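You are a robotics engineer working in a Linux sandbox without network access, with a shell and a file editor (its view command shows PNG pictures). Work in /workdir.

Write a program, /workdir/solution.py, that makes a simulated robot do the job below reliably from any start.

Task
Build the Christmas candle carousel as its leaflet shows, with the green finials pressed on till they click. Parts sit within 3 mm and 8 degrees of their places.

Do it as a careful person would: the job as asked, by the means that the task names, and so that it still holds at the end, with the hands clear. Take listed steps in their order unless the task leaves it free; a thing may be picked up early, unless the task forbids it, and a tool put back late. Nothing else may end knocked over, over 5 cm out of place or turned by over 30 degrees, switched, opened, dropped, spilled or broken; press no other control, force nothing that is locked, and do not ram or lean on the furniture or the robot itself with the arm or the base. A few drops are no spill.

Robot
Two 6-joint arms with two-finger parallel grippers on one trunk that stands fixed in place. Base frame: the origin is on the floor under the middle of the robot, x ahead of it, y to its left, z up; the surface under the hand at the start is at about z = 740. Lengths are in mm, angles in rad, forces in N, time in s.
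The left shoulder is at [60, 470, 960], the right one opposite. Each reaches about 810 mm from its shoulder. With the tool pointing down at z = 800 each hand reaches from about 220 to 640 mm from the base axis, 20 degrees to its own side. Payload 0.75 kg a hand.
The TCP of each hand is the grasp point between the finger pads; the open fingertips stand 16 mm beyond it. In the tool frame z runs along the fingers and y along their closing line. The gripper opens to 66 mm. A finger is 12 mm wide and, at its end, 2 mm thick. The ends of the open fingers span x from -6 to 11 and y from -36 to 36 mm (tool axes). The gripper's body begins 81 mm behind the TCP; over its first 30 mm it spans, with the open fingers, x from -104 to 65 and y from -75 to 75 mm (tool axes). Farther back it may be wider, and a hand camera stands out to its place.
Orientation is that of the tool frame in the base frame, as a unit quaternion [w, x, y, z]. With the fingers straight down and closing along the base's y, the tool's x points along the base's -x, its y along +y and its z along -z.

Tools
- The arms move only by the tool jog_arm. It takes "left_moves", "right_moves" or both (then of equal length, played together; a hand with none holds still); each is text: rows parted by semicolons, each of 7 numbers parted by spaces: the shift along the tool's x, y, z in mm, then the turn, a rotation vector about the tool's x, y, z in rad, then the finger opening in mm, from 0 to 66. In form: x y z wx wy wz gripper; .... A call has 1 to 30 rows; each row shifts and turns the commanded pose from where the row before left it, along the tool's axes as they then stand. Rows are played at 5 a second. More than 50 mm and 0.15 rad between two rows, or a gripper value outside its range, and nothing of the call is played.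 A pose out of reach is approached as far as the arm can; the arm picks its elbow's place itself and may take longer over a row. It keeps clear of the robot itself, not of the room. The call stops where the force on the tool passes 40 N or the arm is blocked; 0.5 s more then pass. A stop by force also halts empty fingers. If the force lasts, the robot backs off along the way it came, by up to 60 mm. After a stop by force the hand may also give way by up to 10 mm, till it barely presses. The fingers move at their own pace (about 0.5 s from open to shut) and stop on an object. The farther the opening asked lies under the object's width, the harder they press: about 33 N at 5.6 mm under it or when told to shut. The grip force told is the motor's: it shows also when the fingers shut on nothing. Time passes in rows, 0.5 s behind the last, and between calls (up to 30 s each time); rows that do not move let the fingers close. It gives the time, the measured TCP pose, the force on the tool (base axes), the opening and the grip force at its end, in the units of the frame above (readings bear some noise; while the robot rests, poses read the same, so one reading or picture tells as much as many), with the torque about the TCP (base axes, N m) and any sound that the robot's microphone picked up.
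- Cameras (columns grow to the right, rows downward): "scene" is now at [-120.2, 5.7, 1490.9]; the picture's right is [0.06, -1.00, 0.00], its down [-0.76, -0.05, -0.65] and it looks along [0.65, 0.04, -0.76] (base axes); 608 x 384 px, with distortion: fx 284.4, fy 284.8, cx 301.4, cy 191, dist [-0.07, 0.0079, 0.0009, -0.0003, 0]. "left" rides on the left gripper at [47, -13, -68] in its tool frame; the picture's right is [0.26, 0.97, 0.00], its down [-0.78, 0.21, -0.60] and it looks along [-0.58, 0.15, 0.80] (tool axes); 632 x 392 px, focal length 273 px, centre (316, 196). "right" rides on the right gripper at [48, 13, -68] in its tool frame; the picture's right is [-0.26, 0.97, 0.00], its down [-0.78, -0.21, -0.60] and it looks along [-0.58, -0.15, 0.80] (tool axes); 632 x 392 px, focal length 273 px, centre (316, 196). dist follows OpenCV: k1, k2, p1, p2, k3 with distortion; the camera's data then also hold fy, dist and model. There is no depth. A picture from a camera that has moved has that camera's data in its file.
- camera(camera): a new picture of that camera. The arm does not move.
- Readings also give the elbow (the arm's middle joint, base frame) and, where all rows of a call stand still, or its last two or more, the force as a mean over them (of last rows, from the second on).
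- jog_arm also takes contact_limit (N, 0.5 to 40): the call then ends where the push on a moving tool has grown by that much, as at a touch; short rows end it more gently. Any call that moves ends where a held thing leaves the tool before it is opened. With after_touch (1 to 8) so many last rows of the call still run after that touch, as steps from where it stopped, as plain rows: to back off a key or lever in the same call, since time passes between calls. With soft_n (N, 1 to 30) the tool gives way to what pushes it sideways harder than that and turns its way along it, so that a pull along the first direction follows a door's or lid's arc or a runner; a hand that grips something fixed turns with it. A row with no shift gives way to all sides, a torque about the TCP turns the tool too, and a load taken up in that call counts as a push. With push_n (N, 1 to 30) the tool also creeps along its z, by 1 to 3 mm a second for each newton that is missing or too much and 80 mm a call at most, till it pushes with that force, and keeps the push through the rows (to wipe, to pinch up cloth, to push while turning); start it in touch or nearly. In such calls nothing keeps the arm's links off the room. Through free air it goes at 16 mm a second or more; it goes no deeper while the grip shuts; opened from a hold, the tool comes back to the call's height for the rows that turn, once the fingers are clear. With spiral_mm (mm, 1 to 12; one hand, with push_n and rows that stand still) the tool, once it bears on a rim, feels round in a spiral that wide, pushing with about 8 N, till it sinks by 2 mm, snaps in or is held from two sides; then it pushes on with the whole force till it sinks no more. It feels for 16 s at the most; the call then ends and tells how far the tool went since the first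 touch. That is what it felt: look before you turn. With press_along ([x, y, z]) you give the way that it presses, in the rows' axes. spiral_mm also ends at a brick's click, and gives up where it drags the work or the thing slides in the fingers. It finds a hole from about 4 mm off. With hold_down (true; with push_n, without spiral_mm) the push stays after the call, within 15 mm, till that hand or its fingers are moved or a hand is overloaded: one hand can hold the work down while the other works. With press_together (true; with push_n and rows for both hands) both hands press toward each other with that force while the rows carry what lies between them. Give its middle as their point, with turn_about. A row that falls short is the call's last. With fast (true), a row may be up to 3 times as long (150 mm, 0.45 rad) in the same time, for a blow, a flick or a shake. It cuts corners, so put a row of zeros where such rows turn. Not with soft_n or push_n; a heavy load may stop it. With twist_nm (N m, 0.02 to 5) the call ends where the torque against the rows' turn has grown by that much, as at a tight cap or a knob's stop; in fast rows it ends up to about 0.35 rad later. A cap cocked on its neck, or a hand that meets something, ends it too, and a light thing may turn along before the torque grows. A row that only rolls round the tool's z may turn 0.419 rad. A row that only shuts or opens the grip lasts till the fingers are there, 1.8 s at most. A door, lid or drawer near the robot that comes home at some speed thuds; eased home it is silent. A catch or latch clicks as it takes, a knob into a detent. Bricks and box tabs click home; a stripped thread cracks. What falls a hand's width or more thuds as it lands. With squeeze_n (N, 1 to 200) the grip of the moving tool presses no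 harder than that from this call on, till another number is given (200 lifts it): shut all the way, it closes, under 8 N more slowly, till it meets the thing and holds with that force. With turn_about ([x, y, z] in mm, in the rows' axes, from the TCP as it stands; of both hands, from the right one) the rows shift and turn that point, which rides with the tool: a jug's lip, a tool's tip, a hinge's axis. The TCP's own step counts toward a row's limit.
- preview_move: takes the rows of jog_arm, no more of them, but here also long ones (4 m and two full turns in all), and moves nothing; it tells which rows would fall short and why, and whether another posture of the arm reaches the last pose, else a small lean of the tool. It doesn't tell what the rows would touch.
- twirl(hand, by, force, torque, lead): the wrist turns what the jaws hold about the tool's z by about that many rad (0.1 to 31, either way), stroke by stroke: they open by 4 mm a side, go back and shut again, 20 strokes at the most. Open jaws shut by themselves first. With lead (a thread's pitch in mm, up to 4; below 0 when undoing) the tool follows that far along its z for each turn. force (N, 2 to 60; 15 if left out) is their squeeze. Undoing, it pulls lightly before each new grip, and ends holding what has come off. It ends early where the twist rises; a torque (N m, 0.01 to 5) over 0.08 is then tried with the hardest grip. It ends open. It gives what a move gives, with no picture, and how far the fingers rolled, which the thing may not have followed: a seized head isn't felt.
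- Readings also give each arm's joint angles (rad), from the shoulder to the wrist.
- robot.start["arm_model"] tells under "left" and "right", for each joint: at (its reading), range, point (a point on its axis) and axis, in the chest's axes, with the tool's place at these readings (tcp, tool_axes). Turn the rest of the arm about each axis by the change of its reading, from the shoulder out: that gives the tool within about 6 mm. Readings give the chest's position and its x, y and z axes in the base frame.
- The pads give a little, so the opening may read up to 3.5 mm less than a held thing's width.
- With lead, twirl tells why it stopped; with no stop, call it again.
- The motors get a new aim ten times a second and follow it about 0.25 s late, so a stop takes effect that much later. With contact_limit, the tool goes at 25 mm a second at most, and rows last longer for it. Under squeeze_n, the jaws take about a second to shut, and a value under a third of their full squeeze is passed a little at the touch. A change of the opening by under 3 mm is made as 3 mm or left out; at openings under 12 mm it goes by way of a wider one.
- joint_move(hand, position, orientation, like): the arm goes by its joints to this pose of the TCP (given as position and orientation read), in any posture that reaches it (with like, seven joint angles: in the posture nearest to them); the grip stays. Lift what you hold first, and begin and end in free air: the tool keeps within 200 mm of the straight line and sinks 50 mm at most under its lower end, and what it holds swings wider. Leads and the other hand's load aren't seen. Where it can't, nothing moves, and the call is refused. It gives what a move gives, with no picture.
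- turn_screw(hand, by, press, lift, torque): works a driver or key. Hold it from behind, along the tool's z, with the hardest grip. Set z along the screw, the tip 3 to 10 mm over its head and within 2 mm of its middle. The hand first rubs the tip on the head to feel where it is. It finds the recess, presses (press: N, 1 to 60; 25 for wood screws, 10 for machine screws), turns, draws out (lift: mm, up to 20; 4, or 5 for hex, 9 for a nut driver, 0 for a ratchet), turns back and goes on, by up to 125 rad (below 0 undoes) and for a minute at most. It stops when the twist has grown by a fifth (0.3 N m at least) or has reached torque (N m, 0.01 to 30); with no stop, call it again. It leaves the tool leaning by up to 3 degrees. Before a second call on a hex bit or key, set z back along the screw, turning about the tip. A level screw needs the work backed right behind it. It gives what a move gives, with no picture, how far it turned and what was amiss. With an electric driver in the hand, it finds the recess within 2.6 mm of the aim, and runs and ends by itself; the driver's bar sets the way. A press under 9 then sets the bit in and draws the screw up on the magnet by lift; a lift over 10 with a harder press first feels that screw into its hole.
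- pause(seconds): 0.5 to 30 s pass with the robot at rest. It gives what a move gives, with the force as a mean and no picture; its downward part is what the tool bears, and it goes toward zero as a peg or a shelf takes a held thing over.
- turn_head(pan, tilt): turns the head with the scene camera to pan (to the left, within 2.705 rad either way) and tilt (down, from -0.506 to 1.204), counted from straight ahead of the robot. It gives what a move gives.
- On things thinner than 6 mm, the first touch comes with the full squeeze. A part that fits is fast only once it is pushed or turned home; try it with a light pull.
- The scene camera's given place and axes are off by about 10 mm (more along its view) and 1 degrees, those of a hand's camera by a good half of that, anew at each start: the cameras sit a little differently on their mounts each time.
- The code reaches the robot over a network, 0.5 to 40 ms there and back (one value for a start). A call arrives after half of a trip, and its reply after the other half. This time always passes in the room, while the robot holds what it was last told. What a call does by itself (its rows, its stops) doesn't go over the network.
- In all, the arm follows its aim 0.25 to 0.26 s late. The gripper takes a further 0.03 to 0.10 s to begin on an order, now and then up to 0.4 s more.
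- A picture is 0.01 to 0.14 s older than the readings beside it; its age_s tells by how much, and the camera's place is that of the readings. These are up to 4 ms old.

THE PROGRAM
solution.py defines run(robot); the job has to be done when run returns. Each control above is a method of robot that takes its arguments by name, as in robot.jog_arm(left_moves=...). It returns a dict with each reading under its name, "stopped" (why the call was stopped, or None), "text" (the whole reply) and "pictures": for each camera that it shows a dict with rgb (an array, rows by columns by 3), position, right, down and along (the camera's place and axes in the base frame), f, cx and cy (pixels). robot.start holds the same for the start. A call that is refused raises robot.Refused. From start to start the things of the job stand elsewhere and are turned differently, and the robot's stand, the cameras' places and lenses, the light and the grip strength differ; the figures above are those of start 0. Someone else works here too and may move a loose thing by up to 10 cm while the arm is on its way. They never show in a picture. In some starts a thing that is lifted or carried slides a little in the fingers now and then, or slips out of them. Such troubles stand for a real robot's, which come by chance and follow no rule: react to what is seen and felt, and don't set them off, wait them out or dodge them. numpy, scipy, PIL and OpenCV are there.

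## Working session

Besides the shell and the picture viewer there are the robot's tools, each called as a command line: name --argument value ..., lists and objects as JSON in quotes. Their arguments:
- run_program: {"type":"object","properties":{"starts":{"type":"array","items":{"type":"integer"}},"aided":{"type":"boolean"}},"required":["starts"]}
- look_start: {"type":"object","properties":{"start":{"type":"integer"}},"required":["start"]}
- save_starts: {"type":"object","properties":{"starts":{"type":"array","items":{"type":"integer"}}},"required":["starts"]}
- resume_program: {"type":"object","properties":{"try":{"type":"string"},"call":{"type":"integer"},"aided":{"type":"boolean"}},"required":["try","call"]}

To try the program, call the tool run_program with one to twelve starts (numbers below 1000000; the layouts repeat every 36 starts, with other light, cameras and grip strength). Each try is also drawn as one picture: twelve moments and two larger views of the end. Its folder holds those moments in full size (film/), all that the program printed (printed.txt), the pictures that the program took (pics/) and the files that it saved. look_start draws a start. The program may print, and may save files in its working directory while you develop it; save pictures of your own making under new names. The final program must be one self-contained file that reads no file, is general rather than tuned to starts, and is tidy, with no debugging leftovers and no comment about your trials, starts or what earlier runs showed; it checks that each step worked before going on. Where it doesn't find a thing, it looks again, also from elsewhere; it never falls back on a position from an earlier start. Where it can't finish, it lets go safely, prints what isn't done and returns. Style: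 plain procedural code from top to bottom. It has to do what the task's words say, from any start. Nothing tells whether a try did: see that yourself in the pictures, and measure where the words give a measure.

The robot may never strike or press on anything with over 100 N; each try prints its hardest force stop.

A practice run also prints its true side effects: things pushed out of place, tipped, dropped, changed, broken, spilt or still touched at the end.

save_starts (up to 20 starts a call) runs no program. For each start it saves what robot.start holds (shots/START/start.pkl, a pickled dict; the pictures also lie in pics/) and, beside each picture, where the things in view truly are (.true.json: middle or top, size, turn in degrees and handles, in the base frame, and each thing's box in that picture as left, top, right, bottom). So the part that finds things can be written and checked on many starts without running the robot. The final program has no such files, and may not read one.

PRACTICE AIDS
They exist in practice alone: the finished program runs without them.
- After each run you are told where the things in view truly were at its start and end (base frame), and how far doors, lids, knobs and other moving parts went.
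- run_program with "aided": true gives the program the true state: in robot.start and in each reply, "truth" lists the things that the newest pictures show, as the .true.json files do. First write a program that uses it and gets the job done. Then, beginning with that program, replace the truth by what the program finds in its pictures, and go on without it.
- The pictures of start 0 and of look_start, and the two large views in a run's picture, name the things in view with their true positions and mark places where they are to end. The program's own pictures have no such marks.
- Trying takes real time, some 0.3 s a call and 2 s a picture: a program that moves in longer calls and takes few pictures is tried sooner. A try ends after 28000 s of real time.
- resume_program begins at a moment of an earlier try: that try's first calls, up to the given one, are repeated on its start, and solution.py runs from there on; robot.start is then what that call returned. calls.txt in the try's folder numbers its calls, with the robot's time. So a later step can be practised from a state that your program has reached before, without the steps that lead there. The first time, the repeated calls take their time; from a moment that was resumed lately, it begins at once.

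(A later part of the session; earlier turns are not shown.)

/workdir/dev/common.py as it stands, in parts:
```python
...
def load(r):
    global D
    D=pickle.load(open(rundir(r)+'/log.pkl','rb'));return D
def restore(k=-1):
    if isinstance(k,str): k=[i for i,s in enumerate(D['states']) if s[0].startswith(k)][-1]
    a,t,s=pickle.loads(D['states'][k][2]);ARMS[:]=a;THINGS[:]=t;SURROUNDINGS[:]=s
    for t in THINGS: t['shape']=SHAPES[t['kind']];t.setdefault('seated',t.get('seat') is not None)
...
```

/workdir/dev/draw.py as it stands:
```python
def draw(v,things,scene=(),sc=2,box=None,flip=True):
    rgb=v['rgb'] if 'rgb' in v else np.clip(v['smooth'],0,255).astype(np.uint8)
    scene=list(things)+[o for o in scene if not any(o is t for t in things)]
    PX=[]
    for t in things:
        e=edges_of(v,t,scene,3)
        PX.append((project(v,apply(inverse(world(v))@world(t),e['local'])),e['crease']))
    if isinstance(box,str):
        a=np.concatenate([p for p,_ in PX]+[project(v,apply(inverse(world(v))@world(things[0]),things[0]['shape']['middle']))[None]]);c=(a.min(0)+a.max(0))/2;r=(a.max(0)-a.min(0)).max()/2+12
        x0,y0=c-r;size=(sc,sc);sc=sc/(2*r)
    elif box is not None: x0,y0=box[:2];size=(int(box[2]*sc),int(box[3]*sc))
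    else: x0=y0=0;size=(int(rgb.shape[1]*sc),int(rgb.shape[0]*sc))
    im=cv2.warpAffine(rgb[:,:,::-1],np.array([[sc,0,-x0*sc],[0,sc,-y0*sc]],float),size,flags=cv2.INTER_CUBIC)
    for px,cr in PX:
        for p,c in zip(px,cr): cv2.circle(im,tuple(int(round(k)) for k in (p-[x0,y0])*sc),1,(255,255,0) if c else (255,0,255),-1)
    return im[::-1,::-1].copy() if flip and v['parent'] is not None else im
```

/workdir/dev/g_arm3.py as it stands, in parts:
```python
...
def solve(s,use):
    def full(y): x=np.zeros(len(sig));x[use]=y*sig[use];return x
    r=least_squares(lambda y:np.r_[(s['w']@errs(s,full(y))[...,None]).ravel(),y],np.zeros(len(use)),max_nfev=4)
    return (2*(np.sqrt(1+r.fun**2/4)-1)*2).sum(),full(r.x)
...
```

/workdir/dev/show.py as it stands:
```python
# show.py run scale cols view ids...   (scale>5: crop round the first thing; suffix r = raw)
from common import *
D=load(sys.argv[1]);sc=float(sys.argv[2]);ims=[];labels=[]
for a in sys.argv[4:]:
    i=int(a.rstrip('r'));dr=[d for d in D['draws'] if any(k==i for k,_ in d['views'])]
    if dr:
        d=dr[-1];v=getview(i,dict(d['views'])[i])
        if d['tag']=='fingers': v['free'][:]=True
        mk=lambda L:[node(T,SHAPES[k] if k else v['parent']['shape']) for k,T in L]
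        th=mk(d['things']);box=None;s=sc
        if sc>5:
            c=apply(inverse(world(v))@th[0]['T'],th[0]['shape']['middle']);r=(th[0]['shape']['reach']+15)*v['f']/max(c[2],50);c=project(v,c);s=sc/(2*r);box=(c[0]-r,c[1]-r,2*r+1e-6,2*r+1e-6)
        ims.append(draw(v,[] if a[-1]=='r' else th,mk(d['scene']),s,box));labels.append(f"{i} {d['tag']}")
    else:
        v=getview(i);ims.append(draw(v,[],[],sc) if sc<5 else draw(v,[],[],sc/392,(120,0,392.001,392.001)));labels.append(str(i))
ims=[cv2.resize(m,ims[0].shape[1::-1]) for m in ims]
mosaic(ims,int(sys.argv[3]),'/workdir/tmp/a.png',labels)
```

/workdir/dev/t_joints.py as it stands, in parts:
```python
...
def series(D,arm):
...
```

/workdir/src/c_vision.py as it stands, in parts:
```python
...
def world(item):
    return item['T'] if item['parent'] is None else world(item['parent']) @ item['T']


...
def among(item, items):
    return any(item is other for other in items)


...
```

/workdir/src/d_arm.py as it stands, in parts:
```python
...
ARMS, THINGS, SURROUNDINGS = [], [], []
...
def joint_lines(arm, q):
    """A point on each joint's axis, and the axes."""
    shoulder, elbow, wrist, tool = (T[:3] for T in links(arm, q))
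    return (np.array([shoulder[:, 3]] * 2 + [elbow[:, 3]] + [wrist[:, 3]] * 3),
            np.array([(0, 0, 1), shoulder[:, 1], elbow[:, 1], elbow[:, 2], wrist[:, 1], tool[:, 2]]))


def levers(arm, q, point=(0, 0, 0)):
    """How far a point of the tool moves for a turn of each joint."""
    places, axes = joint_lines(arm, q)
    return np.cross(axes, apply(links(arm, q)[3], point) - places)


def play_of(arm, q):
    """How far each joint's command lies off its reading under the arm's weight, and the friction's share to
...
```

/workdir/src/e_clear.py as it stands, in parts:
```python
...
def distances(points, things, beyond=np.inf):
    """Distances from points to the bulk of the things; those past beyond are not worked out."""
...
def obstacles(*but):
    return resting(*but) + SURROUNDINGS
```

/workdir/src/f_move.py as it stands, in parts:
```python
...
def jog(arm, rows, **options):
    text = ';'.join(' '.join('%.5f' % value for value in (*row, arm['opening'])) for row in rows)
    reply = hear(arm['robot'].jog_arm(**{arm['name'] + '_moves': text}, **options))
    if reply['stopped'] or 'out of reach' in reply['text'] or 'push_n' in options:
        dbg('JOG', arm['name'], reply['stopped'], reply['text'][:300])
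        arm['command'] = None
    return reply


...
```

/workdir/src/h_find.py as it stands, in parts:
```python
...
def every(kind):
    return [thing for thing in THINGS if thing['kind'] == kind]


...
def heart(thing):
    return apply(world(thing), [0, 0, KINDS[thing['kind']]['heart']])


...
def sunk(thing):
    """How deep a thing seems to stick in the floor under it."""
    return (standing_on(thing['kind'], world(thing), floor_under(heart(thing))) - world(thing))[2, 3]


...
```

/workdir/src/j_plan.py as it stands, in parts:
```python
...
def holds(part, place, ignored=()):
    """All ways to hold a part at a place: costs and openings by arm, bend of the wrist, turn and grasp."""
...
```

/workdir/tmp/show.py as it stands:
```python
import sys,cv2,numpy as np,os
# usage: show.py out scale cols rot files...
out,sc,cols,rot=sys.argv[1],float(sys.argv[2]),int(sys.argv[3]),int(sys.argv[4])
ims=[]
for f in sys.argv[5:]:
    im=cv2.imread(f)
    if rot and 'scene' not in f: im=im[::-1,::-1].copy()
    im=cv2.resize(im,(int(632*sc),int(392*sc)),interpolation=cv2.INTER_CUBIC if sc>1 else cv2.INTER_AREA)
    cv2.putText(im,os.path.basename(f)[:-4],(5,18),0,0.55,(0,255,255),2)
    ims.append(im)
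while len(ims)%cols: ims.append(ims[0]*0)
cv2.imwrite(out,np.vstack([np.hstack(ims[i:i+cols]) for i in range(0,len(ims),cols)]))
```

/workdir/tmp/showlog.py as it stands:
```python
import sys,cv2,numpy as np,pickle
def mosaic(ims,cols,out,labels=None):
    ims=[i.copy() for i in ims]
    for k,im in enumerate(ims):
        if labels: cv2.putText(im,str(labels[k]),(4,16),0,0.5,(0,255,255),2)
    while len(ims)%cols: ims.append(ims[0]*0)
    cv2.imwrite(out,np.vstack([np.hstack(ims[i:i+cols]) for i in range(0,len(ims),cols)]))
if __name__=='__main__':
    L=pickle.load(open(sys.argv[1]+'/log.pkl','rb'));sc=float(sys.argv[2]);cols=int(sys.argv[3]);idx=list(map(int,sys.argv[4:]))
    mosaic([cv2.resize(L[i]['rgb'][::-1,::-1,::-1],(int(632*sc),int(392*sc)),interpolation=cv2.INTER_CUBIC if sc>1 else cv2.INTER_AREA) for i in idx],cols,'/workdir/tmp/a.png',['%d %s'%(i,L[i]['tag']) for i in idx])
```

```bash
cd /workdir && for r in 21_16 21_0 21_5; do echo == $r; X="^left\|^right\|^chest\|^head\|JOG\|settle" W=150 ./lg $r "plan finial" | sed 's/\] [^ ]*t_wrist.*//' | grep -v "approach\|SAVE\|inspect\|track" | head -52; done
```

```text
== 21_16
[c504 v152] plan finial total [4.09 3.46 12.98 5.84] direct [4.09 3.46 inf inf] pick [1.3 1.52 3.47 0.93] seat [0.79 1.14]
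[c504 v152] hold finial left at [342. 360. 749.] lean 97 grasp 28 alpha 52 bent 1 open 32.60 cost 1.92
[c504 v152] hold finial left at [564. 24. 879.] lean 0 grasp 28 alpha 53 bent 1 open 32.60 cost 1.53
[c516 v154] gripped 15.60 16.60 [-3.79 -0.75 16.63]
[c519 v154] REFUSED left it found no way there; nothing moved [-0.58 0.57 1.21 -0.92 0.59 -2.]
[c526 v156] measure finial 0.79 base 0.70 shift [-0.13 -0.38 -1.67 0.01 0.07 -0.] off [-1.22 -0.38 23.74 0. 0.07 0.] F [-15.5 9.7 1.7]
[c529 v158] measure finial 0.76 base 0.65 shift [0.02 0.01 -0.07 0. 0. -0.] off [0.79 -0.87 15.34 0. 0.01 -0.] F [4.7 -3.3 4.]
[c532 v160] measure finial 0.78 base 0.67 shift [0.05 -0.06 -0.06 0. 0. -0.] off [-0.39 1.36 3.66 -0. -0.01 -0.] F [3.7 -2.5 4.1]
[c533 v160] down [1.51 0.23 3.41] [3.6 -0.9 6.8]
[c534 v160] press 8 [567.25 21.23 881.76] [3.1 0.1 9.4] -4.45]
[c535 v160] press 16 [569.07 17.4 880.84] [1.7 -0.4 16.5] -4.25]
[c536 v160] press 24 [570.89 13.17 876.03] [-0.7 0.9 23.7
heard: snap
[c541 v162] measure finial 0.86 base 0.85 shift [-0.14 0.45 1.67 0.02 0.02 0.03] off [-0.13 0.46 1.67 0.02 0.02 -0.] F [14.4 -9.4 -5.6]
[c541 v162] RESULT finial True 0.85 [-0.13 0.46 1.67 0.02 0.02 -0.]
[c541 v162] plan finial total [3.59 12.3 5.09] direct [3.59 inf inf] pick [1.3 3.47 0.93] seat [0.72 0.42]
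[c541 v162] hold finial left at [385. 217. 766.] lean 97 grasp 26 alpha 67 bent 1 open 32.60 cost 1.47
[c541 v162] hold finial left at [469. -15. 879.] lean 0 grasp 26 alpha 68 bent 1 open 32.60 cost 2.12
[c556 v164] gripped 15.20 16.60 [-4.04 -0.24 16.32]
[c564 v166] measure finial 0.86 base 0.58 shift [1.38 0.04 -0.52 0.03 0.05 -0.] off [4.07 3.33 27.86 0.03 0.05 0.] F [-6.2 12.8 2.6]
[c567 v168] measure finial 0.86 base 0.61 shift [-0.18 0.23 -0.02 0.01 0.01 0.] off [0.3 2.07 11.06 0.03 0.01 -0.] F [-7.9 24.9 3.1]
[c570 v170] measure finial 0.83 base 0.59 shift [-0.02 0.04 0.09 0. -0. 0.] off [-0.42 0.14 3.81 0. -0.01 0.] F [-3.6 9.2 4.2]
[c571 v170] down [-0.03 -0.53 3.15] [-9.8 22.2 7.3]
[c572 v170] press 8 [471.57 -18.8 881.3] [-9.8 18.6 12.1] -2.51]
[c573 v170] press 16 [473.61 -21.66 880.52] [-6.3 10.3 16.2] , -2.47]
[c574 v170] press 24 [476.26 -25.34 878.98] [-7.9 18.9 25.6] , -2.3]
[c579 v172] measure finial 0.80 base 0.67 shift [-0.68 -0.16 3.34 -0.01 -0.01 0.03] off [-0.68 -0.14 3.34 -0.01 -0.01 0.] F [9.2 -27.3 -6.7]
[c579 v172] RESULT finial False 0.86 [-0.68 -0.14 3.34 -0.01 -0.01 0.]
[c579 v172] TROUBLE the finial does not sit right
[c595 v176] examine finial [468.72 -16.35 891.43] 0.42 0.87 moved [0.11 0.11 -0.36]
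[c595 v176] plan finial total [inf inf 0.84] direct [inf inf 0.84] pick [3.47 0.93 0.38] seat [0.64 0.47]
[c595 v176] hold finial right at [469. -16. 881.] lean 0 grasp 11 alpha 23 bent 1 open 32.60 cost 0.38
[c595 v176] hold finial right at [469. -16. 878.] lean 0 grasp 11 alpha 23 bent 1 open 32.60 cost 0.47
[c604 v178] gripped 16.00 16.60 [5.4 0.31 15.44]
[c610 v180] measure finial 0.81 base 0.87 shift [0.63 0.29 -0.83 -0.02 0.07 -0.] off [0.46 0.58 28.09 -0.01 0.07 0.] F [-1.1 -3.6 1.8]
[c613 v182] measure finial 0.76 base 0.87 shift [-0.22 0.05 -0.12 -0. 0.04 -0.] off [0.97 0.08 16.55 -0.01 0.04 -0.] F [14.5 15.7 0.]
[c616 v184] measure finial 0.74 base 0.87 shift [-0.41 -0.08 0.15 -0. 0.01 -0.] off [-0.52 -0.03 4.46 -0. 0.01 -0.] F [1.1 0.9 4.9]
[c617 v184] down [1.11 1.2 3.54] [3. 3.1 7.4]
[c618 v184] press 8 [472.04 -13.3 881.66] [1.9 2.2 11.1] 9.83]
[c619 v184] press 16 [474.66 -10.43 879.88] [2.8 3.4 19.] : [-0.17, 0.31, -0.02]
heard: snap, pop
[c620 v184] press 24 [477.5 -7.96 879.42] [0.3 0.3 26.7
[c625 v186] measure finial 0.72 base 0.88 shift [-0.03 0.09 2.95 -0.01 0.02 -0.04] off [-0.03 0.09 2.95 -0.01 0.02 -0.] F [11.3 13.3 -2.7]
[c625 v186] RESULT finial False 0.72 [-0.03 0.09 2.95 -0.01 0.02 -0.]
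[c625 v186] TROUBLE the finial does not sit right
[c641 v190] examine finial [469.03 -15.35 891.32] 0.74 0.87 moved [0.53 -0. -0.61]
[c641 v190] plan finial total [inf 5.01 0.89] direct [inf 5.01 0.89] pick [3.47 0.93 0.43] seat [0.6 0.45]
[c641 v190] hold finial right at [469. -15. 881.] lean 1 grasp 11 alpha 23 bent 1 open 32.60 cost 0.43
[c641 v190] hold finial right at [468. -16. 879.] lean 0 grasp 11 alpha 23 bent 1 open 32.60 cost 0.45
[c650 v192] gripped 15.60 16.60 [6.55 1.1 14.89]
[c656 v194] measure finial 0.83 base 0.93 shift [0.54 -0.11 -0.83 -0.03 0.05 0.] off [-2.02 -0.11 29.24 -0.04 0.04 0.] F [19.8 18.8 1.8]
[c659 v196] measure finial 0.77 base 0.91 shift [-0.04 0.1 -0.21 -0.02 0.02 -0.] off [0.65 0.53 16.08 -0.02 0.02 0.] F [18.6 17.3 -0.1]
== 21_0
[c573 v182] plan finial total [3.32 2.93 3.38 inf] direct [3.32 2.93 3.38 inf] pick [1.34 1.26 0.95 1.65] seat [0.36 1.62]
[c573 v182] hold finial left at [375. 352. 767.] lean 97 grasp 2 alpha 45 bent -1 open 32.60 cost 1.83
[c573 v182] hold finial left at [514. 81. 879.] lean 0 grasp 2 alpha 45 bent 1 open 32.60 cost 1.10
[c588 v184] gripped 15.20 16.60 [-2.06 0.95 15.51]
[c591 v184] REFUSED left it found no way there; nothing moved [-0.97 0.62 1.05 0.81 1.2 1.5]
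[c592 v184] REFUSED left it found no way there; nothing moved [-0.48 0.32 1.87 0.97 0.24 0.48]
[c601 v186] measure finial 0.73 base 0.71 shift [0.44 1.16 -1.63 -0.01 0.04 0.] off [0.86 1.87 26.49 -0.02 0.03 0.] F [-9.6 13.7 1.]
[c604 v188] measure finial 0.76 base 0.75 shift [0.2 0.06 -1.66 0.01 0.04 0.] off [0.7 -0.96 16.54 0.01 0.03 0.] F [-6.3 9.5 2.5]
[c607 v190] measure finial 0.81 base 0.77 shift [0.27 -0.32 -0.47 -0.01 -0. -0.] off [0.17 -0.46 4.34 -0.01 -0. -0.] F [1.2 -2.9 5.5]
[c608 v190] down [0.31 0.32 2.97] [-7.8 13.8 4.2]
[c609 v190] press 8 [518.02 80.12 879.93] [-8.6 12.5 10.5
heard: snap
[c610 v190] press 16 [522.09 77.44 878.3] [-4.1 6.5 17.9] -1.03]
[c611 v190] press 24 [526.55 74.81 876.69] [-6.8 10.1 27.] -0.95]
[c613 v190] REFUSED left it found no way there; nothing moved [-1. 0.82 1.05 0.99 1.14 1.34]
[c616 v192] measure finial 0.21 base 0.72 shift [-1.04 -1.82 -0.83 -0.01 0. 0.] off [-1.04 -1.82 -0.83 -0.01 0. 0.] F [10.3 -12.9 -3.]
[c616 v192] RESULT finial False 0.00 [-1.04 -1.82 -0.83 -0.01 0. 0.]
[c616 v192] TROUBLE the finial does not sit right
[c616 v192] route room left 0.30 [0.62 9.8]
[c616 v192] route room left 0.30 [0.62 9.8]
[c616 v192] route room left 0.30 [0.62 9.8]
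[c616 v192] route room left 0.30 [0.62 9.8]
[c616 v192] TROUBLE there is no free way for the left arm
[c616 v192] route room left 0.30 [0.62 9.8]
[c616 v192] route room left 0.30 [0.62 9.8]
[c616 v192] route room left 0.30 [0.62 9.8]
[c616 v192] route room left 0.30 [0.62 9.8]
[c616 v192] TROUBLE there is no free way for the left arm
[c616 v192] route room left 0.30 [0.62 9.8]
[c616 v192] route room left 0.30 [0.62 9.8]
[c616 v192] route room left 0.30 [0.62 9.8]
[c616 v192] route room left 0.30 [0.62 9.8]
[c616 v192] TROUBLE there is no free way for the left arm
[c616 v192] route room left 0.30 [0.62 9.8]
[c616 v192] route room left 0.30 [0.62 9.8]
[c616 v192] route room left 0.30 [0.62 9.8]
[c616 v192] route room left 0.30 [0.62 9.8]
[c616 v192] TROUBLE there is no free way for the left arm
[c616 v192] Traceback (most recent call last):
<run_path>.Trouble: there is no free way for the left arm
[c616 v192] END calls 616 robot s 692.40 real 884.95 cpu 91.41
== 21_5
[c553 v160] plan finial total [8.47 3.06 inf inf] direct [inf 3.06 inf inf] pick [2.32 1.3 inf inf] seat [0.56 0.44]
[c553 v160] hold finial left at [407. 215. 766.] lean 96 grasp 28 alpha 53 bent 1 open 32.60 cost 1.53
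[c553 v160] hold finial left at [472. -23. 879.] lean 0 grasp 28 alpha 53 bent 1 open 32.60 cost 1.53
[c567 v162] gripped 15.20 16.60 [-3.06 0.47 16.64]
[c574 v164] measure finial 0.71 base 0.81 shift [1.33 0.43 -2.87 0.02 0.06 0.] off [0.13 -0.22 24.3 0.02 0.06 0.] F [-11. 10.3 2.]
[c577 v166] measure finial 0.74 base 0.83 shift [0.07 0.02 -0.03 0. 0. 0.] off [0.42 0.45 16.17 0. 0. -0.] F [1.2 -2.2 4.]
[c580 v168] measure finial 0.75 base 0.85 shift [-0.05 0.12 -0.27 0.03 0.01 -0.] off [0.12 0.45 2.57 0.02 0.01 -0.] F [1.4 -0.8 4.9]
[c581 v168] down [0.41 -0.42 2.43] [-2. -0.2 5.6]
[c582 v168] press 8 [473.44 -26.36 881.14] [-0.8 0.4 11.3] 06, -0.05]
[c583 v168] press 16 [475.19 -29.25 880.4] [-1.3 2.7 16.9] 21, -0.11]
[c584 v168] press 24 [477.91 -33.74 876.26] [2.3 -1.8 25.2
heard: snap
[c589 v170] measure finial 0.83 base 0.89 shift [-0.24 0.42 1.26 0.03 0.02 -0.01] off [-0.24 0.42 1.26 0.03 0.02 -0.] F [12.1 -10.9 -5.6]
[c589 v170] RESULT finial True 0.85 [-0.24 0.42 1.26 0.03 0.02 -0.]
[c589 v170] plan finial total [8.38 inf inf] direct [inf inf inf] pick [2.29 inf inf] seat [0.44 0.21]
[c589 v170] hold finial left at [358. 394. 749.] lean 99 grasp 48 alpha 98 bent 1 open 21.60 cost 2.34
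[c589 v170] hold finial left at [340. 204. 768.] lean 99 grasp 48 alpha 98 bent 1 open 32.60 cost 1.32
[c600 v172] gripped 15.70 16.60 [10.41 -0.61 10.56]
[c607 v174] measure finial 0.78 base 0.46 shift [-0.23 0.65 0.3 0.01 0.01 0.] off [-27.45 -2.8 -5.31 0.01 0.01 -0.] F [-8.6 8.8 2.5]
[c610 v176] measure finial 0.74 base 0.37 shift [-0.15 -0.03 -0.09 0. 0. -0.] off [-5.51 -0.6 -1.04 0. 0. 0.] F [1.1 -0.8 5.1]
[c611 v176] down [0.43 -0.45 0.22] [3.1 -1.3 9.4]
[c615 v178] measure finial 0.88 base 0.62 shift [0.49 -0.4 0.79 0. -0.01 0.] off [0.49 -0.4 0.79 0. -0.01 -0.] F [-0.7 0.5 -8.]
[c615 v178] RESULT finial True 0.82 [0.49 -0.4 0.79 0. -0.01 -0.]
[c615 v178] plan finial total [3.44 inf inf] direct [3.44 inf inf] pick [1.24 inf inf] seat [0.46 0.26]
[c615 v178] hold finial left at [341. 204. 767.] lean 98 grasp 44 alpha 68 bent 1 open 32.60 cost 1.24
[c615 v178] hold finial left at [375. -60. 879.] lean 0 grasp 44 alpha 67 bent 1 open 32.60 cost 2.20
[c626 v180] gripped 15.70 16.60 [10.1 0.64 14.99]
[c634 v182] measure finial 0.66 base 0.90 shift [1.93 -0.05 0.32 0.03 -0.09 -0.] off [1.1 0.17 28.19 0.03 -0.09 -0.] F [-4.4 21.4 1.9]
[c637 v184] measure finial 0.74 base 0.90 shift [0.17 -0. -0.13 0.01 -0.04 0.] off [0.51 0.97 15.44 0.01 -0.04 0.] F [-1.5 -3.3 -5.6]
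[c640 v186] measure finial 0.76 base 0.90 shift [-0.27 -0.04 -0.03 0. 0. -0.] off [0.36 -0.01 5.13 0. 0. -0.] F [0.5 -3.3 4.6]
[c641 v186] down [1.31 -0.83 3.19] [-3.6 15.8 4.8]
[c642 v186] press 8 [378.13 -61.18 880.97] [1.4 -8.7 10.4] 5.71]
[c643 v186] press 16 [378.73 -63.51 879.63] [-1.8 6.6 16.6] orque: [-0.05, -0.12, -0.13]
heard: snap
[c644 v186] press 24 [380.29 -66.72 878.66] [-0.6 -1.4 25.8
[c649 v188] measure finial 0.75 base 0.86 shift [0.34 -0.12 1.64 0. -0.03 0.02] off [0.34 -0.12 1.64 0. -0.03 -0.] F [2.7 -8.8 -6.2]
[c649 v188] RESULT finial True 0.74 [0.34 -0.12 1.64 0. -0.03 -0.]
[c649 v188] plan finial total [inf inf] direct [inf inf] pick [inf inf] seat [0.24 0.6]
[c649 v188] clearing []
[c649 v188] clearing []
[c649 v188] TROUBLE there is no way to set a finial
[c666 v192] examine finial [455.38 377.13 746.49] 96.20 0.68 moved [0.17 0.2 -0.36]
[c674 v194] examine finial [468.24 139.3 747.09] 93.89 0.79 moved [0.42 -0. 0.35]
[c674 v194] plan finial total [inf inf] direct [inf inf] pick [inf inf] seat [0.24 0.59]
[c674 v194] clearing []
[c674 v194] clearing []
[c674 v194] TROUBLE there is no way to set a finial
[c690 v198] examine finial [455.57 377.13 746.81] 96.30 0.67 moved [0.19 0. 0.31]
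[c698 v200] examine finial [468.12 139.35 746.86] 94.64 0.75 moved [-0.12 0.05 -0.23]
[c698 v200] plan finial total [inf inf] direct [inf inf] pick [inf inf] seat [0.24 0.59]
[c698 v200] clearing []
[c698 v200] clearing []
```

```bash
cd /workdir && cat dev/t_joints.py; cat dev/mock.py
```

```text
# t_joints.py RUN arm from to : command and reading steps per call
from common import *
D=load(sys.argv[1]);restore();arm=ARMS[sys.argv[2]=='right'];c0=D['calls']-len(D['moves'])
def series(D,arm):
    T=None;c0=D['calls']-len(D['moves'])
    raw=dict(arm,offsets=np.zeros(6),flange=np.eye(4),footing=np.eye(4),trim=np.eye(4))
    for i,(n,k,r) in enumerate(D['moves'],c0+1):
        if n=='joint_move' and k['hand']==arm['name']:
            T=shift(k['position']);T[:3,:3]=Rotation.from_quat(np.roll(k['orientation'],-1)).as_matrix();rows=0
        elif n=='jog_arm' and arm['name']+'_moves' in k and T is not None:
            rows=[np.array(x.split(),float) for x in k[arm['name']+'_moves'].split(';')]
            for x in rows: T=T@twist(x[:6])
            rows=len(rows)
        else: continue
        hear(r);yield i,rows,joints_for(raw,T,np.sign(arm['q'][4])),arm['q'],r
pc=pq=0
np.set_printoptions(precision=1,formatter=dict(float=lambda x:'%5.1f'%x))
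for i,rows,c,q,r in series(D,arm):
    if int(sys.argv[3])<=i<=int(sys.argv[4]):
        sag,fr=play_of(arm,q)
        print(i,rows,'dc',((c-pc)*1e3)[:5],'dq',((q-pq)*1e3)[:5],'taut',((c-q-sag)*1e3)[:5],'err',(links(arm,q)[3]-links(arm,c)[3])[:3,3]@rz(q[0])[:3,:3],'F',arm['force']@rz(q[0])[:3,:3],np.array(r[arm['name']+'_wrist_torque'])@rz(q[0])[:3,:3]*10)
        last=fr
    pc,pq=c,q
print(last*1e3)
# mock.py RUN [fast] : plays solution on a kinematic stand-in built from that run's found state
import sys,os,pickle,copy,glob
sys.path.insert(0,'/workdir');import build
import common as C
from common import np,cv2,Rotation
class Mock:
    class Refused(Exception): pass
    def __init__(s,things,sur):
        s.th=things;s.sur=sur[:1];s.t=0;s.n=0;s.hook=lambda s:None
        s.arms=[C.make_arm(None,'left',1),C.make_arm(None,'right',-1)]
        for a in s.arms: a.update(q=C.PARKED.copy(),width=66.,command=C.PARKED.copy())
        s.start=s.reply()
    def reply(s,text=''):
        s.n+=1;s.hook(s);r=dict(stopped=None,text=text,time=s.t)
        for a in s.arms:
            n,m=a['name'],-a['side'];T=C.links(a,a['q'])[3]
            if a['held']: C.hang(a['held'],None,T@a['rel'])
            r.update({n+'_joint angles':np.insert(a['q']*[m,1,1,m,1,m],2,0).tolist(),n+'_position':T[:3,3].tolist(),n+'_gripper_width':a['width'],n+'_contact_force':[0,0,0]})
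        return r
    def go(s,a,c):
        a['command']=c;sag,fr=C.play_of(a,c);sag,fr=C.play_of(a,c-sag);a['q']=np.clip(a['q'],c-sag-fr,c-sag+fr)
    def pause(s,seconds): return s.reply()
    def turn_head(s,pan,tilt): return s.reply()
    def joint_move(s,hand,position,orientation,like):
        a=s.arms[hand=='right'];m=-a['side'];s.go(a,np.delete(like,2)*[m,1,1,m,1,m]);s.t+=2;return s.reply()
    def jog_arm(s,left_moves=None,right_moves=None,push_n=None,**k):
        a=s.arms[left_moves is None];T=C.links(a,a['command'])[3];rows=[np.array(x.split(),float) for x in (left_moves or right_moves).split(';')]
        assert len(rows)<=30
        for x in rows:
            assert C.length(x[:3])<=50 and C.length(x[3:6])<=.15 and 0<=x[6]<=66,x
            T=T@C.twist(x[:6]);s.t+=.2
            if x[:6].any(): s.go(a,C.joints_for(a,T,np.sign(a['q'][4])))
        s.reply();T=C.links(a,a['q'])[3];s.t+=.5
        if x[6]>a['width']+1:
            p=a['held'];a.update(held=None,width=x[6])
            if p and p['kind']!='base' and C.length((C.world(p)-s.the('base')['T'])[:2,3])<100: C.hang(p,s.the('base'),C.rise(1)@C.world(p))
        elif x[6]<1 and not a['held']:
            pad=C.apply(T,[2.5,0,11]);p=min([t for t in s.th if t['kind'] not in('rack','board','leaflet')],key=lambda t:C.distances(pad,[t]));a['width']=0.
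            if C.distances(pad,[p])<1:
                ys=np.arange(-33,33,.5);a.update(held=p,rel=C.inverse(T)@C.world(p),width=.5*(C.distances(pad+ys[:,None]*T[:3,1],[p])<.01).sum()-1)
        elif not a['held']: a['width']=x[6]
        return s.reply('sound: a click' if push_n else '')
    def the(s,k): return [t for t in s.th if t['kind']==k][0]
    def camera(s,camera):
        th=s.sur+s.th
        if camera=='scene': T=C.shift([-120,0,1490])@C.ry(.85+np.pi/2)@C.rz(-np.pi/2)
        else: a=s.arms[camera=='right'];tool=C.links(a,a['q'])[3];T=tool@a['mount'];th=th+[C.node(tool,C.finger_shape(a['width']))]
        v=C.node(T,f=273.,centre=np.array([315.5,195.5]));rays=C.sight(v,C.grid(range(392),range(632))[:,::-1])
        d,c,o=C.cast_all(v,th,rays);P=(rays*np.minimum(d,3e3)[:,None]).reshape(392,632,3)
        n=C.unit(np.cross(np.gradient(P,axis=0),np.gradient(P,axis=1)))@T[:3,:3].T
        col=np.array([(120,110,105),(190,140,85),(200,160,50),(160,25,30),(35,90,35),(240,235,225),(20,20,20)],float)[c];col[o==0]=170
        rgb=col.reshape(392,632,3)*(.55+.45*np.clip(n@[-.3,.2,.93],0,1))[...,None]
        return dict(pictures={camera:dict(rgb=cv2.GaussianBlur(rgb,(0,0),.6).astype(np.uint8),f=273.,cx=316.,cy=196.,position=T[:3,3],right=T[:3,0],down=T[:3,1],along=T[:3,2])})
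if __name__=='__main__':
    C.load(sys.argv[1]);C.restore('found');world=copy.deepcopy((C.THINGS,C.SURROUNDINGS))
    out='/workdir/runs/000_start'+sys.argv[1].split('_')[-1];os.makedirs(out,exist_ok=True);os.chdir(out)
    G={};exec(compile(build.source(True),'solution.py','exec'),G);open('solution.py','w').write(build.source(True))
    robot=Mock(*world)
    if len(sys.argv)>3: exec(open('/workdir/'+sys.argv[3]).read())
    if len(sys.argv)>2 and sys.argv[2]=='fast':
        def survey(r):
            G['ARMS'][:]=[G['make_arm'](r,'left',1),G['make_arm'](r,'right',-1)];G['hear'](r.pause(seconds=.5));G['THINGS'][:]=C.THINGS;G['SURROUNDINGS'][:]=C.SURROUNDINGS
        G['survey']=survey
    G['run'](robot)
```

```bash
cd /workdir/dev && export OMP_NUM_THREADS=1 && cat > t_stiff.py <<'E'
from common import *
src=open('t_joints.py').read();exec(src[src.index('def series'):src.index('pc=pq')])
np.set_printoptions(precision=3,suppress=True)
for run in sys.argv[1:]:
  D=load(run);restore()
  for arm in ARMS:
    X=[];Y=[];G=[];lost=False
    for i,rows,c,q,r in series(D,arm):
        n,k,_=D['moves'][i-1-(D['calls']-len(D['moves']))]
        if n=='joint_move': lost=False
        if 'push_n' in k or r['stopped'] or 'out of reach' in r['text']: lost=True
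        if lost or np.abs(c-q).max()>0.1 or abs(q[4])<0.4: continue
        pl,ax=joint_lines(arm,q)
        tau=levers(arm,q)@arm['force']/1000+ax@np.array(r[arm['name']+'_wrist_torque'])
        X.append(q-c);Y.append(tau);G.append(play_of(arm,q)[0])
    X,Y,G=map(np.array,(X,Y,G))
    print(run,arm['name'],len(X))
    for j in range(6):
        A=np.c_[X[:,j],G[:,j]-G[:,j].mean(),np.ones(len(X))]
        p=np.linalg.lstsq(A,Y[:,j],rcond=None)[0];print('  ',j,p,'res',(A@p-Y[:,j]).std().round(3),'sd',Y[:,j].std().round(3),'sag',G[:,j].mean().round(4))
E
python3 t_stiff.py 21_16 21_5
```

```text
21_16 left 369
   0 [78.243  0.     0.098] res 1.34 sd 1.358 sag 0.0
   1 [ 26.406 -19.296  -0.174] res 1.939 sd 2.001 sag -0.0254
   2 [370.321 291.472  -1.7  ] res 2.036 sd 3.944 sag -0.0046
   3 [ 6.445 -6.692 -0.014] res 0.413 sd 0.416 sag 0.0005
   4 [ -74.673 -120.676    0.586] res 2.805 sd 2.827 sag -0.0007
   5 [2.33 0.   0.  ] res 0.052 sd 0.053 sag 0.0
21_16 right 189
   0 [53.624  0.     0.101] res 1.352 sd 1.363 sag 0.0
   1 [  5.595 -17.016   0.096] res 1.637 sd 1.645 sag -0.0255
   2 [ 385.788 -248.821   -1.664] res 2.476 sd 3.831 sag -0.0051
   3 [  3.555 -44.134   0.   ] res 0.283 sd 0.319 sag 0.0008
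   4 [ 46.722 499.616   0.639] res 2.996 sd 3.037 sag -0.0013
   5 [2.122 0.    0.007] res 0.032 sd 0.033 sag 0.0
21_5 left 328
   0 [99.657  0.    -0.04 ] res 1.064 sd 1.106 sag 0.0
   1 [ 30.799 -25.631   0.021] res 1.503 sd 1.597 sag -0.0233
   2 [372.792  96.443  -1.331] res 1.454 sd 3.435 sag -0.0044
   3 [ -1.727 -37.619   0.027] res 0.347 sd 0.363 sag -0.0
   4 [-105.181   54.275    0.929] res 2.251 sd 2.324 sag -0.0004
   5 [-0.048  0.     0.003] res 0.049 sd 0.049 sag 0.0
21_5 right 179
   0 [54.503  0.    -0.099] res 1.21 sd 1.226 sag 0.0
   1 [ 24.812 -22.268  -0.201] res 1.717 sd 1.786 sag -0.023
   2 [378.551 310.521  -1.611] res 2.068 sd 3.945 sag -0.0047
   3 [  2.688 -64.096   0.038] res 0.346 sd 0.392 sag 0.0004
   4 [  7.945 824.602   0.367] res 2.766 sd 2.858 sag -0.0007
   5 [6.   0.   0.01] res 0.056 sd 0.065 sag 0.0
```

```bash
cd /workdir/dev && export OMP_NUM_THREADS=1 && cat > t_stiff.py <<'E'
from common import *
src=open('t_joints.py').read();exec(src[src.index('def series'):src.index('pc=pq')])
np.set_printoptions(precision=3,suppress=True)
for run in sys.argv[1:]:
  D=load(run);restore()
  for arm in ARMS:
    X=[];Y=[];G=[];J=[];lost=False
    for i,rows,c,q,r in series(D,arm):
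        n,k,_=D['moves'][i-1-(D['calls']-len(D['moves']))]
        if n=='joint_move': lost=False
        if 'push_n' in k or r['stopped'] or 'out of reach' in r['text']: lost=True
        if lost or np.abs(c-q).max()>0.1 or abs(q[4])<0.4: continue
        pl,ax=joint_lines(arm,q)
        J.append(np.c_[levers(arm,q)/1000,ax]);X.append(q-c);Y.append(np.r_[arm['force'],r[arm['name']+'_wrist_torque']]);G.append(play_of(arm,q)[0])
    X,Y,G,J=map(np.array,(X,Y,G,J))
    def model(p):
        tau=p[:6]*(X+G*p[6:12]+p[12:18]/1000)
        W=np.r_[1,1,1,[p[18]]*3];Jw=J*W
        A=np.swapaxes(Jw,1,2)
        return np.linalg.solve(A@Jw+p[19]**2*np.eye(6),(A@tau[...,None]))[...,0]*W
    s=least_squares(lambda p:((model(p)-Y)*[1,1,1,10,10,10]).ravel(),np.r_[[300]*3,50,50,20,[1]*6,[0]*6,1,.02],loss='soft_l1')
    print(run,arm['name'],len(X),s.x[:6],s.x[6:12],s.x[12:],(model(s.x)-Y).std(0),Y.std(0))
E
python3 t_stiff.py 21_16 21_5; python3 t_joints.py 21_16 left 528 540
```

```text
21_16 left 369 [-34101.29  -29846.575     -3.902     -1.031 310799.836     -1.892] [     1.         1.748 -93740.532  88680.472      0.141      1.   ] [     5.287    -32.463  -2073.348 -17478.018     -0.084  80291.869   -557.922  51378.688] [11.779  9.688  4.224  0.135  0.154  0.119] [11.779  9.688  4.224  0.167  0.204  0.132]
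21_16 right 189 [188.502 157.732 153.8   107.354 450.776  69.869] [ 1.     0.135  2.619 -0.833  0.788  1.   ] [ 0.58  -9.704 -2.478  0.299  4.739  5.204 -0.    -0.   ] [8.813 7.398 4.659 0.16  0.193 0.108] [11.996 10.864  3.812  0.172  0.194  0.106]
21_5 left 328 [ -18.743 -147.979    0.535  425.131 1916.593  175.894] [   1.       1.435 3712.884   -0.01     0.286    1.   ] [   4.696  -41.825  -43.785    0.606   -0.076   -2.567 -224.872 1506.605] [9.31  8.488 4.052 0.123 0.167 0.097] [9.31  8.488 4.052 0.168 0.211 0.123]
21_5 right 179 [ 12.076  -0.119 128.241  -0.339  28.081   6.148] [  1.    -42.142   2.355 106.121   5.505   1.   ] [   4.962 3052.258    4.021 -445.553    6.875    8.743    0.      -0.   ] [8.914 9.122 4.541 0.204 0.221 0.162] [10.232 10.777  5.104  0.199  0.215  0.134]
530 8 dc [  2.9  22.1   6.5 -50.4  -3.0] dq [  4.5  20.5  10.8 -65.9 -10.3] taut [  1.0  21.1   6.0   6.0  -1.8] err [ -0.6  -1.1  -4.9] F [  4.5  -0.2   4.1] [ -0.6   2.0  -3.4]
533 3 dc [ -7.3   7.0  -0.2  -0.8  -8.1] dq [ -2.0   0.7   1.1  -7.2  -7.6] taut [ -4.4  27.4   4.6  12.3  -2.3] err [  0.1   2.1  -0.8] F [  3.5   1.2   6.8] [ -0.4   1.5  -2.9]
534 8 dc [  0.0   0.0   0.0   0.0   0.0] dq [ -1.1   6.1   1.6 -45.0  -8.7] taut [ -3.2  21.4   3.0  57.3   6.3] err [  2.2   1.1  -1.5] F [  2.6   1.7   9.4] [ -1.2   1.0  -3.3]
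535 8 dc [  0.0   0.0   0.0   0.0   0.0] dq [ -2.5  10.8   1.7 -73.9 -11.7] taut [ -0.7  10.7   1.3 131.3  17.7] err [  5.3  -0.8  -3.0] F [  1.6   0.6  16.5] [ -1.7  -0.5  -2.8]
536 8 dc [  0.0   0.0   0.0   0.0   0.0] dq [ -3.3  18.5   5.7 -108.0 -12.7] taut [  2.5  -7.6  -4.4 239.2  30.0] err [  8.5  -3.0  -8.6] F [ -1.1   0.4  23.7] [ -2.5  -0.6  -2.5]
537 2 dc [  0.0   0.0   0.0   0.0   0.0] dq [  3.4   1.8   2.3  -7.8  -0.7] taut [ -0.9  -9.4  -6.7 247.0  30.7] err [  8.6  -0.7 -10.1] F [  6.5   1.7  22.4] [ -2.8   1.9  -3.3]
538 0 dc [  0.9   9.4   6.7 -247.0 -30.7] dq [ -0.2  -0.8  -0.4   0.9  -0.5] taut [  0.2   0.8   0.4  -0.9   0.5] err [ -2.9   0.1 -21.7] F [ -5.4   0.0  -0.7] [ -0.5  -0.3   2.3]
539 7 dc [ 47.4 -157.9 187.9 -64.8  36.1] dq [ 43.4 -140.1 186.3 -75.1  27.1] taut [  4.2 -18.8   1.9   9.5   9.0] err [ -1.4  -1.0 -30.6] F [ 17.2  -1.0  -5.6] [  2.5  -0.2   2.4]
[  2.3  21.7   4.0   2.1   2.8   1.8]
```

```bash
cd /workdir && ls runs | tr '\n' ' '; cat dev/t_plan.py; cd dev; export OMP_NUM_THREADS=1; python3 - <<'E'
from common import *
for d in sorted(glob.glob('/workdir/runs/0*/log.pkl')):
    if int(d.split('/')[3][:3])<11: continue
    D=pickle.load(open(d,'rb'));print(d.split('/')[3],[s[0] for s in D.get('states',[])][:3],end='; ')
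E
```

```text
000_start0 000_start16 000_start5 002_start1 004_start0 005_start0 006_start0 006_start3 006_start5 007_start0 008_start0 009_start0 010_start1 011_start14 011_start17 011_start2 011_start20 011_start23 011_start30 011_start33 011_start34 012_start0 012_start3 013_start14 013_start2 013_start33 014_start14 014_start2 014_start33 015_start0 016_start0 017_start0 018_start0 019_start0 019_start16 019_start28 019_start5 020_start0 020_start16 020_start5 021_start0 021_start16 021_start5 from common import *
import common
L=[]
common.dbg=lambda *a:L.append(a)
def world_of(s):
    a,t,su=pickle.load(open(f'/workdir/tmp/world{s}.pkl','rb'));ARMS[:]=a;THINGS[:]=t;SURROUNDINGS[:]=su
    for t in THINGS: t['shape']=SHAPES[t['kind']]
    if 'footing' not in a[0]:
        for x in a: x.update(footing=np.eye(4),trim=np.eye(4))
        del SURROUNDINGS[5:]
def play(s,verbose):
    world_of(s);t0=time.time();out=[]
    for kind in HANDLING:
        out.append(kind[:2].upper());n=0
        while free_seats(kind):
            num=free_seats(kind)[0];seat=seats(kind)[num];parts=[p for p in every(kind) if p['seat'] is None];L.clear();n+=1
            if not parts: break
            r=plan(parts,seat) if n<16 else None
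            if verbose:
                for a in L: print(*['%.2f'%x if isinstance(x,float) else x for x in a])
            if r is None:
                p=parts[0];out.append('FAIL(%d,%d|%d pick %.1f seat %s)'%(*heart(p)[:2],np.degrees(lean(world(p))),L[-1][7][0],L[-1][9]) if L else 'LOOP');hang(p,seat['parent'],world(seat));p['seat']=num;continue
            arm,a,b=r;p=a['place'];hang(p,b['place']['parent'],b['pose'])
            if b['place'] is seat: p['seat']=num
            out.append('%s%s:%.1f+%.1f%s'%(arm['name'][0],L[-1][8][6:],L[-2][-1],L[-1][-1],'' if b['place'] is seat else '>'))
    print(s,heart(the('base'))[:2].round(),' '.join(out),'%.0fs'%(time.time()-t0))
if __name__=='__main__':
    for s in sys.argv[1:]: play(s.rstrip('v'),s[-1]=='v')
011_start14 ['end']; 011_start17 ['end']; 011_start2 ['end']; 011_start20 ['end']; 011_start23 ['end']; 011_start30 ['end']; 011_start33 ['end']; 011_start34 ['end']; 012_start0 ['end']; 012_start3 ['end']; 013_start14 ['end']; 013_start2 ['end']; 013_start33 ['end']; 014_start14 ['end']; 014_start2 ['end']; 014_start33 ['end']; 015_start0 ['surveyed', 'found', 'platform0']; 016_start0 ['platform0', 'singer0', 'end']; 017_start0 ['end']; 018_start0 ['end']; 019_start0 ['end']; 019_start16 ['end']; 019_start28 ['end']; 019_start5 ['end']; 020_start0 ['surveyed', 'found', 'platform0']; 020_start16 ['surveyed', 'found', 'platform0']; 020_start5 ['surveyed', 'found', 'platform0']; 021_start0 ['surveyed', 'found', 's0']; 021_start16 ['surveyed', 'found', 's0']; 021_start5 ['surveyed', 'found', 's0']; 
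```

```bash
cd /workdir && grep -n "turn miss\|base off\|hold cup\|track base\|cloth" runs/021_*/log.txt | cut -c1-170 | sed 's/  */ /g'; grep -h -o "heard: .*" runs/021_*/log.txt | sort | uniq -c; python3 - <<'E'
import pickle,glob,re
for d in sorted(glob.glob('/workdir/runs/021*/log.pkl')):
    D=pickle.load(open(d,'rb'));print(d,[(i,re.findall('heard: (.*)',r['text'])[0], r.get('heard')) for i,(n,k,r) in enumerate(D['moves']) if 'heard' in r['text']])
E
```

```text
runs/021_start0/log.txt:17:[c123 v36] cloth 92 (array([452., 544., 750.]), array([644., 688., 840.]))
runs/021_start0/log.txt:32:[c135 v40] base off [34.71 -9.56 0. 0. 0. -0.41]
runs/021_start0/log.txt:33:[c135 v40] hold cup left at [392. 113. 758.] lean 0 grasp 4 alpha 0 bent 1 open 36.40 cost 0.40
runs/021_start0/log.txt:34:[c135 v40] hold cup left at [392. 113. 758.] lean 0 grasp 4 alpha 0 bent 1 open 36.40 cost 0.40
runs/021_start0/log.txt:39:[c145 v42] turn miss [-0.23 -4.45 -1.25 0.01 -0. -0.01]
runs/021_start0/log.txt:40:[c146 v42] turn miss [ 0.29 -0.77 -1.13 0. -0. 0.01]
runs/021_start0/log.txt:41:[c147 v42] turn miss [ 0.54 -0.33 -0.86 -0. -0. 0. ]
runs/021_start0/log.txt:42:[c155 v44] track base [np.float64(0.87), np.float64(0.87)] [445.84 108.45 757.2 ] by [ 0.86 -0.05 0.2 ]
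runs/021_start0/log.txt:43:[c155 v44] base off [ 0.76 -0.39 0.2 -0. -0. -0.01]
runs/021_start16/log.txt:17:[c130 v36] cloth 80 (array([516., 480., 750.]), array([692., 624., 840.]))
runs/021_start16/log.txt:36:[c130 v36] base off [34.71 -9.56 -0. -0. 0. -0.42]
runs/021_start16/log.txt:37:[c130 v36] hold cup left at [442. 60. 758.] lean 0 grasp 4 alpha 0 bent 1 open 36.40 cost 0.40
runs/021_start16/log.txt:38:[c130 v36] hold cup left at [442. 60. 758.] lean 0 grasp 4 alpha 0 bent 1 open 36.40 cost 0.40
runs/021_start16/log.txt:43:[c141 v38] turn miss [ 0.91 -4.91 -1.04 0.01 -0. -0.01]
runs/021_start16/log.txt:44:[c142 v38] turn miss [ 1.13 -0.99 -0.76 -0. 0. 0.01]
runs/021_start16/log.txt:45:[c143 v38] turn miss [ 0.76 -0.23 -1.04 -0. -0. 0.01]
runs/021_start16/log.txt:46:[c151 v40] track base [np.float64(0.9), np.float64(0.9)] [496.53 51.91 756.89] by [ 1.44 -2.33 -0.11]
runs/021_start16/log.txt:47:[c151 v40] base off [ 0.37 -2.71 -0.11 -0. -0. -0.03]
runs/021_start16/log.txt:370:[c588 v174] track base [np.float64(0.86), np.float64(0.86)] [496.47 52.07 756.92] by [-0.57 0.2 0.06]
runs/021_start16/log.txt:455:[c634 v188] track base [np.float64(0.87), np.float64(0.87)] [496.62 52.14 757.1 ] by [-0.25 -0.05 0.17]
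runs/021_start16/log.txt:541:[c680 v202] track base [np.float64(0.86), np.float64(0.87)] [496.77 52.29 756.56] by [ 0.11 -0.07 -0.51]
runs/021_start16/log.txt:628:[c727 v216] track base [np.float64(0.88), np.float64(0.88)] [496.6 52.25 756.83] by [0.15 0.27 0.23]
runs/021_start5/log.txt:17:[c122 v36] cloth 91 (array([420., 432., 750.]), array([612., 576., 840.]))
runs/021_start5/log.txt:30:[c122 v36] base off [ 32.89 -14.64 -0.01 -0. -0. -0.41]
runs/021_start5/log.txt:31:[c122 v36] hold cup right at [350. 13. 758.] lean 0 grasp 4 alpha 0 bent 1 open 36.40 cost 0.40
runs/021_start5/log.txt:32:[c122 v36] hold cup right at [350. 13. 758.] lean 0 grasp 4 alpha 0 bent 1 open 36.40 cost 0.40
runs/021_start5/log.txt:39:[c135 v38] turn miss [-0.25 3.26 -0.51 -0. 0. -0.01]
runs/021_start5/log.txt:40:[c136 v38] turn miss [-1.78 2.07 -0.54 0. -0. 0. ]
runs/021_start5/log.txt:41:[c137 v38] turn miss [-1.61 0.16 -0.44 -0. -0.01 0. ]
runs/021_start5/log.txt:42:[c146 v40] track base [np.float64(0.88), np.float64(0.88)] [408.37 -3.15 756.83] by [ 5.26 -16.47 -0.18]
runs/021_start5/log.txt:43:[c146 v40] base off [ -1.89 -17.18 -0.18 -0. -0. -0.19]
runs/021_start5/log.txt:44:[c146 v40] hold cup right at [322. -24. 758.] lean 0 grasp 4 alpha 0 bent 1 open 36.40 cost 0.40
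runs/021_start5/log.txt:45:[c146 v40] hold cup right at [322. -24. 758.] lean 0 grasp 4 alpha 0 bent 1 open 36.40 cost 0.40
runs/021_start5/log.txt:50:[c157 v42] turn miss [-0.81 0.26 -0.35 0. -0. -0.03]
runs/021_start5/log.txt:51:[c158 v42] turn miss [-0.61 0.09 -0.42 -0. -0. 0.01]
runs/021_start5/log.txt:52:[c159 v42] turn miss [-0.61 0.09 -0.32 -0. -0. 0.01]
runs/021_start5/log.txt:53:[c168 v44] track base [np.float64(0.88), np.float64(0.88)] [408.25 -3.01 756.7 ] by [ 5.17 -16.33 -0.31]
runs/021_start5/log.txt:54:[c168 v44] base off [ -1.92 -17.02 -0.31 -0. -0. -0.18]
runs/021_start5/log.txt:55:[c168 v44] hold cup right at [322. -24. 758.] lean 0 grasp 4 alpha 0 bent 1 open 36.40 cost 0.40
runs/021_start5/log.txt:56:[c168 v44] hold cup right at [322. -24. 758.] lean 0 grasp 4 alpha 0 bent 1 open 36.40 cost 0.40
runs/021_start5/log.txt:62:[c180 v46] turn miss [-1.5 0.44 -0.44 0. -0. -0.02]
runs/021_start5/log.txt:63:[c181 v46] turn miss [-0.63 0.6 -0.02 0. -0. 0. ]
runs/021_start5/log.txt:64:[c182 v46] turn miss [ 0.37 0.74 -0.17 -0. 0. 0.01]
runs/021_start5/log.txt:65:[c191 v48] track base [np.float64(0.89), np.float64(0.89)] [405.83 7.78 756.92] by [ 2.71 -5.52 -0.09]
runs/021_start5/log.txt:403:[c658 v190] track base [np.float64(0.87), np.float64(0.87)] [405.73 7.56 756.79] by [-1.03 -0.15 -0.16]
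runs/021_start5/log.txt:424:[c682 v196] track base [np.float64(0.85), np.float64(0.85)] [405.95 7.66 756.83] by [0.21 0.12 0.05]
runs/021_start5/log.txt:445:[c706 v202] track base [np.float64(0.86), np.float64(0.86)] [405.89 7.69 756.52] by [-0.06 0. -0.31]
runs/021_start5/log.txt:466:[c730 v208] track base [np.float64(0.85), np.float64(0.85)] [405.81 7.77 756.86] by [-0.08 0.1 0.34]
      5 heard: snap
      1 heard: snap, pop
/workdir/runs/021_start0/log.pkl [(604, 'snap', 'snap'), (608, 'pop, thud', 'pop, thud')]
/workdir/runs/021_start16/log.pkl [(532, 'snap', 'snap'), (615, 'snap, pop', 'snap, pop'), (617, 'pop', 'pop'), (710, 'thud', 'thud'), (775, 'snap', 'snap')]
/workdir/runs/021_start5/log.pkl [(580, 'snap', 'snap'), (639, 'snap', 'snap')]
```

```bash
cd /workdir/dev && export OMP_NUM_THREADS=1 && cat > t_block.py <<'E'
from common import *
D=load(sys.argv[1]);restore(sys.argv[2])
for p in every(sys.argv[3]):
    if p['seated']: continue
    print(heart(p).round(),world(p)[:3,2],'sunk',sunk(p).round(1),'pick',holds(p,p)['least'].min((1,2)))
    near=sorted(obstacles(p),key=lambda t:distances(heart(p),[t]))[:7]
    for t in near:
        L=THINGS if among(t,THINGS) else SURROUNDINGS;old=t['shape'];t['shape']=dict(old,bulk=old['bulk'][:0]) if t.get('kind') not in('rack','board','base') else old
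        print('   ',t.get('kind'),world(t)[:3,3].round(),'dist %.0f'%distances(heart(p),[dict(t,shape=old)]),holds(p,p,[t])['least'].min((1,2)));t['shape']=old
E
python3 t_block.py 21_5 end finial; python3 t_block.py 21_5 s4 finial | grep pick; python3 show.py 21_5 0.8 2 191 192 193 194
```

```text
[455. 377. 746.] [-0.98  0.14 -0.11] sunk 1.7 pick [inf inf]
    None [560.   0. 740.] dist 6 [inf inf]
    rack [407. 258. 738.] dist 12 [3.93  inf]
    candle [433. 339. 747.] dist 37 [inf inf]
    None [0. 0. 0.] dist 51 [4.08  inf]
    candle [434. 285. 747.] dist 87 [inf inf]
    candle [434. 231. 747.] dist 141 [inf inf]
    candle [435. 177. 747.] dist 194 [inf inf]
[468. 139. 747.] [ 0.92  0.37 -0.08] sunk 1.1 pick [inf inf]
    None [560.   0. 740.] dist 7 [inf inf]
    rack [407. 258. 738.] dist 12 [1.63  inf]
    base [406.   8. 740.] dist 41 [inf inf]
    candle [435. 177. 747.] dist 43 [inf inf]
    pillar [437.  75. 760.] dist 67 [inf inf]
    candle [434. 231. 747.] dist 91 [inf inf]
    platform [406.   8. 778.] dist 102 [inf inf]
[368. 392. 747.] [ 0.96 -0.22 -0.2 ] sunk 1.3 pick [2.12  inf]
[398. 214. 765.] [-0.98 -0.17 -0.12] sunk 1.6 pick [1.3 inf]
[455. 377. 747.] [-0.97  0.18 -0.14] sunk 0.8 pick [inf inf]
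[468. 140. 747.] [ 0.92  0.36 -0.15] sunk 1.6 pick [inf inf]
```

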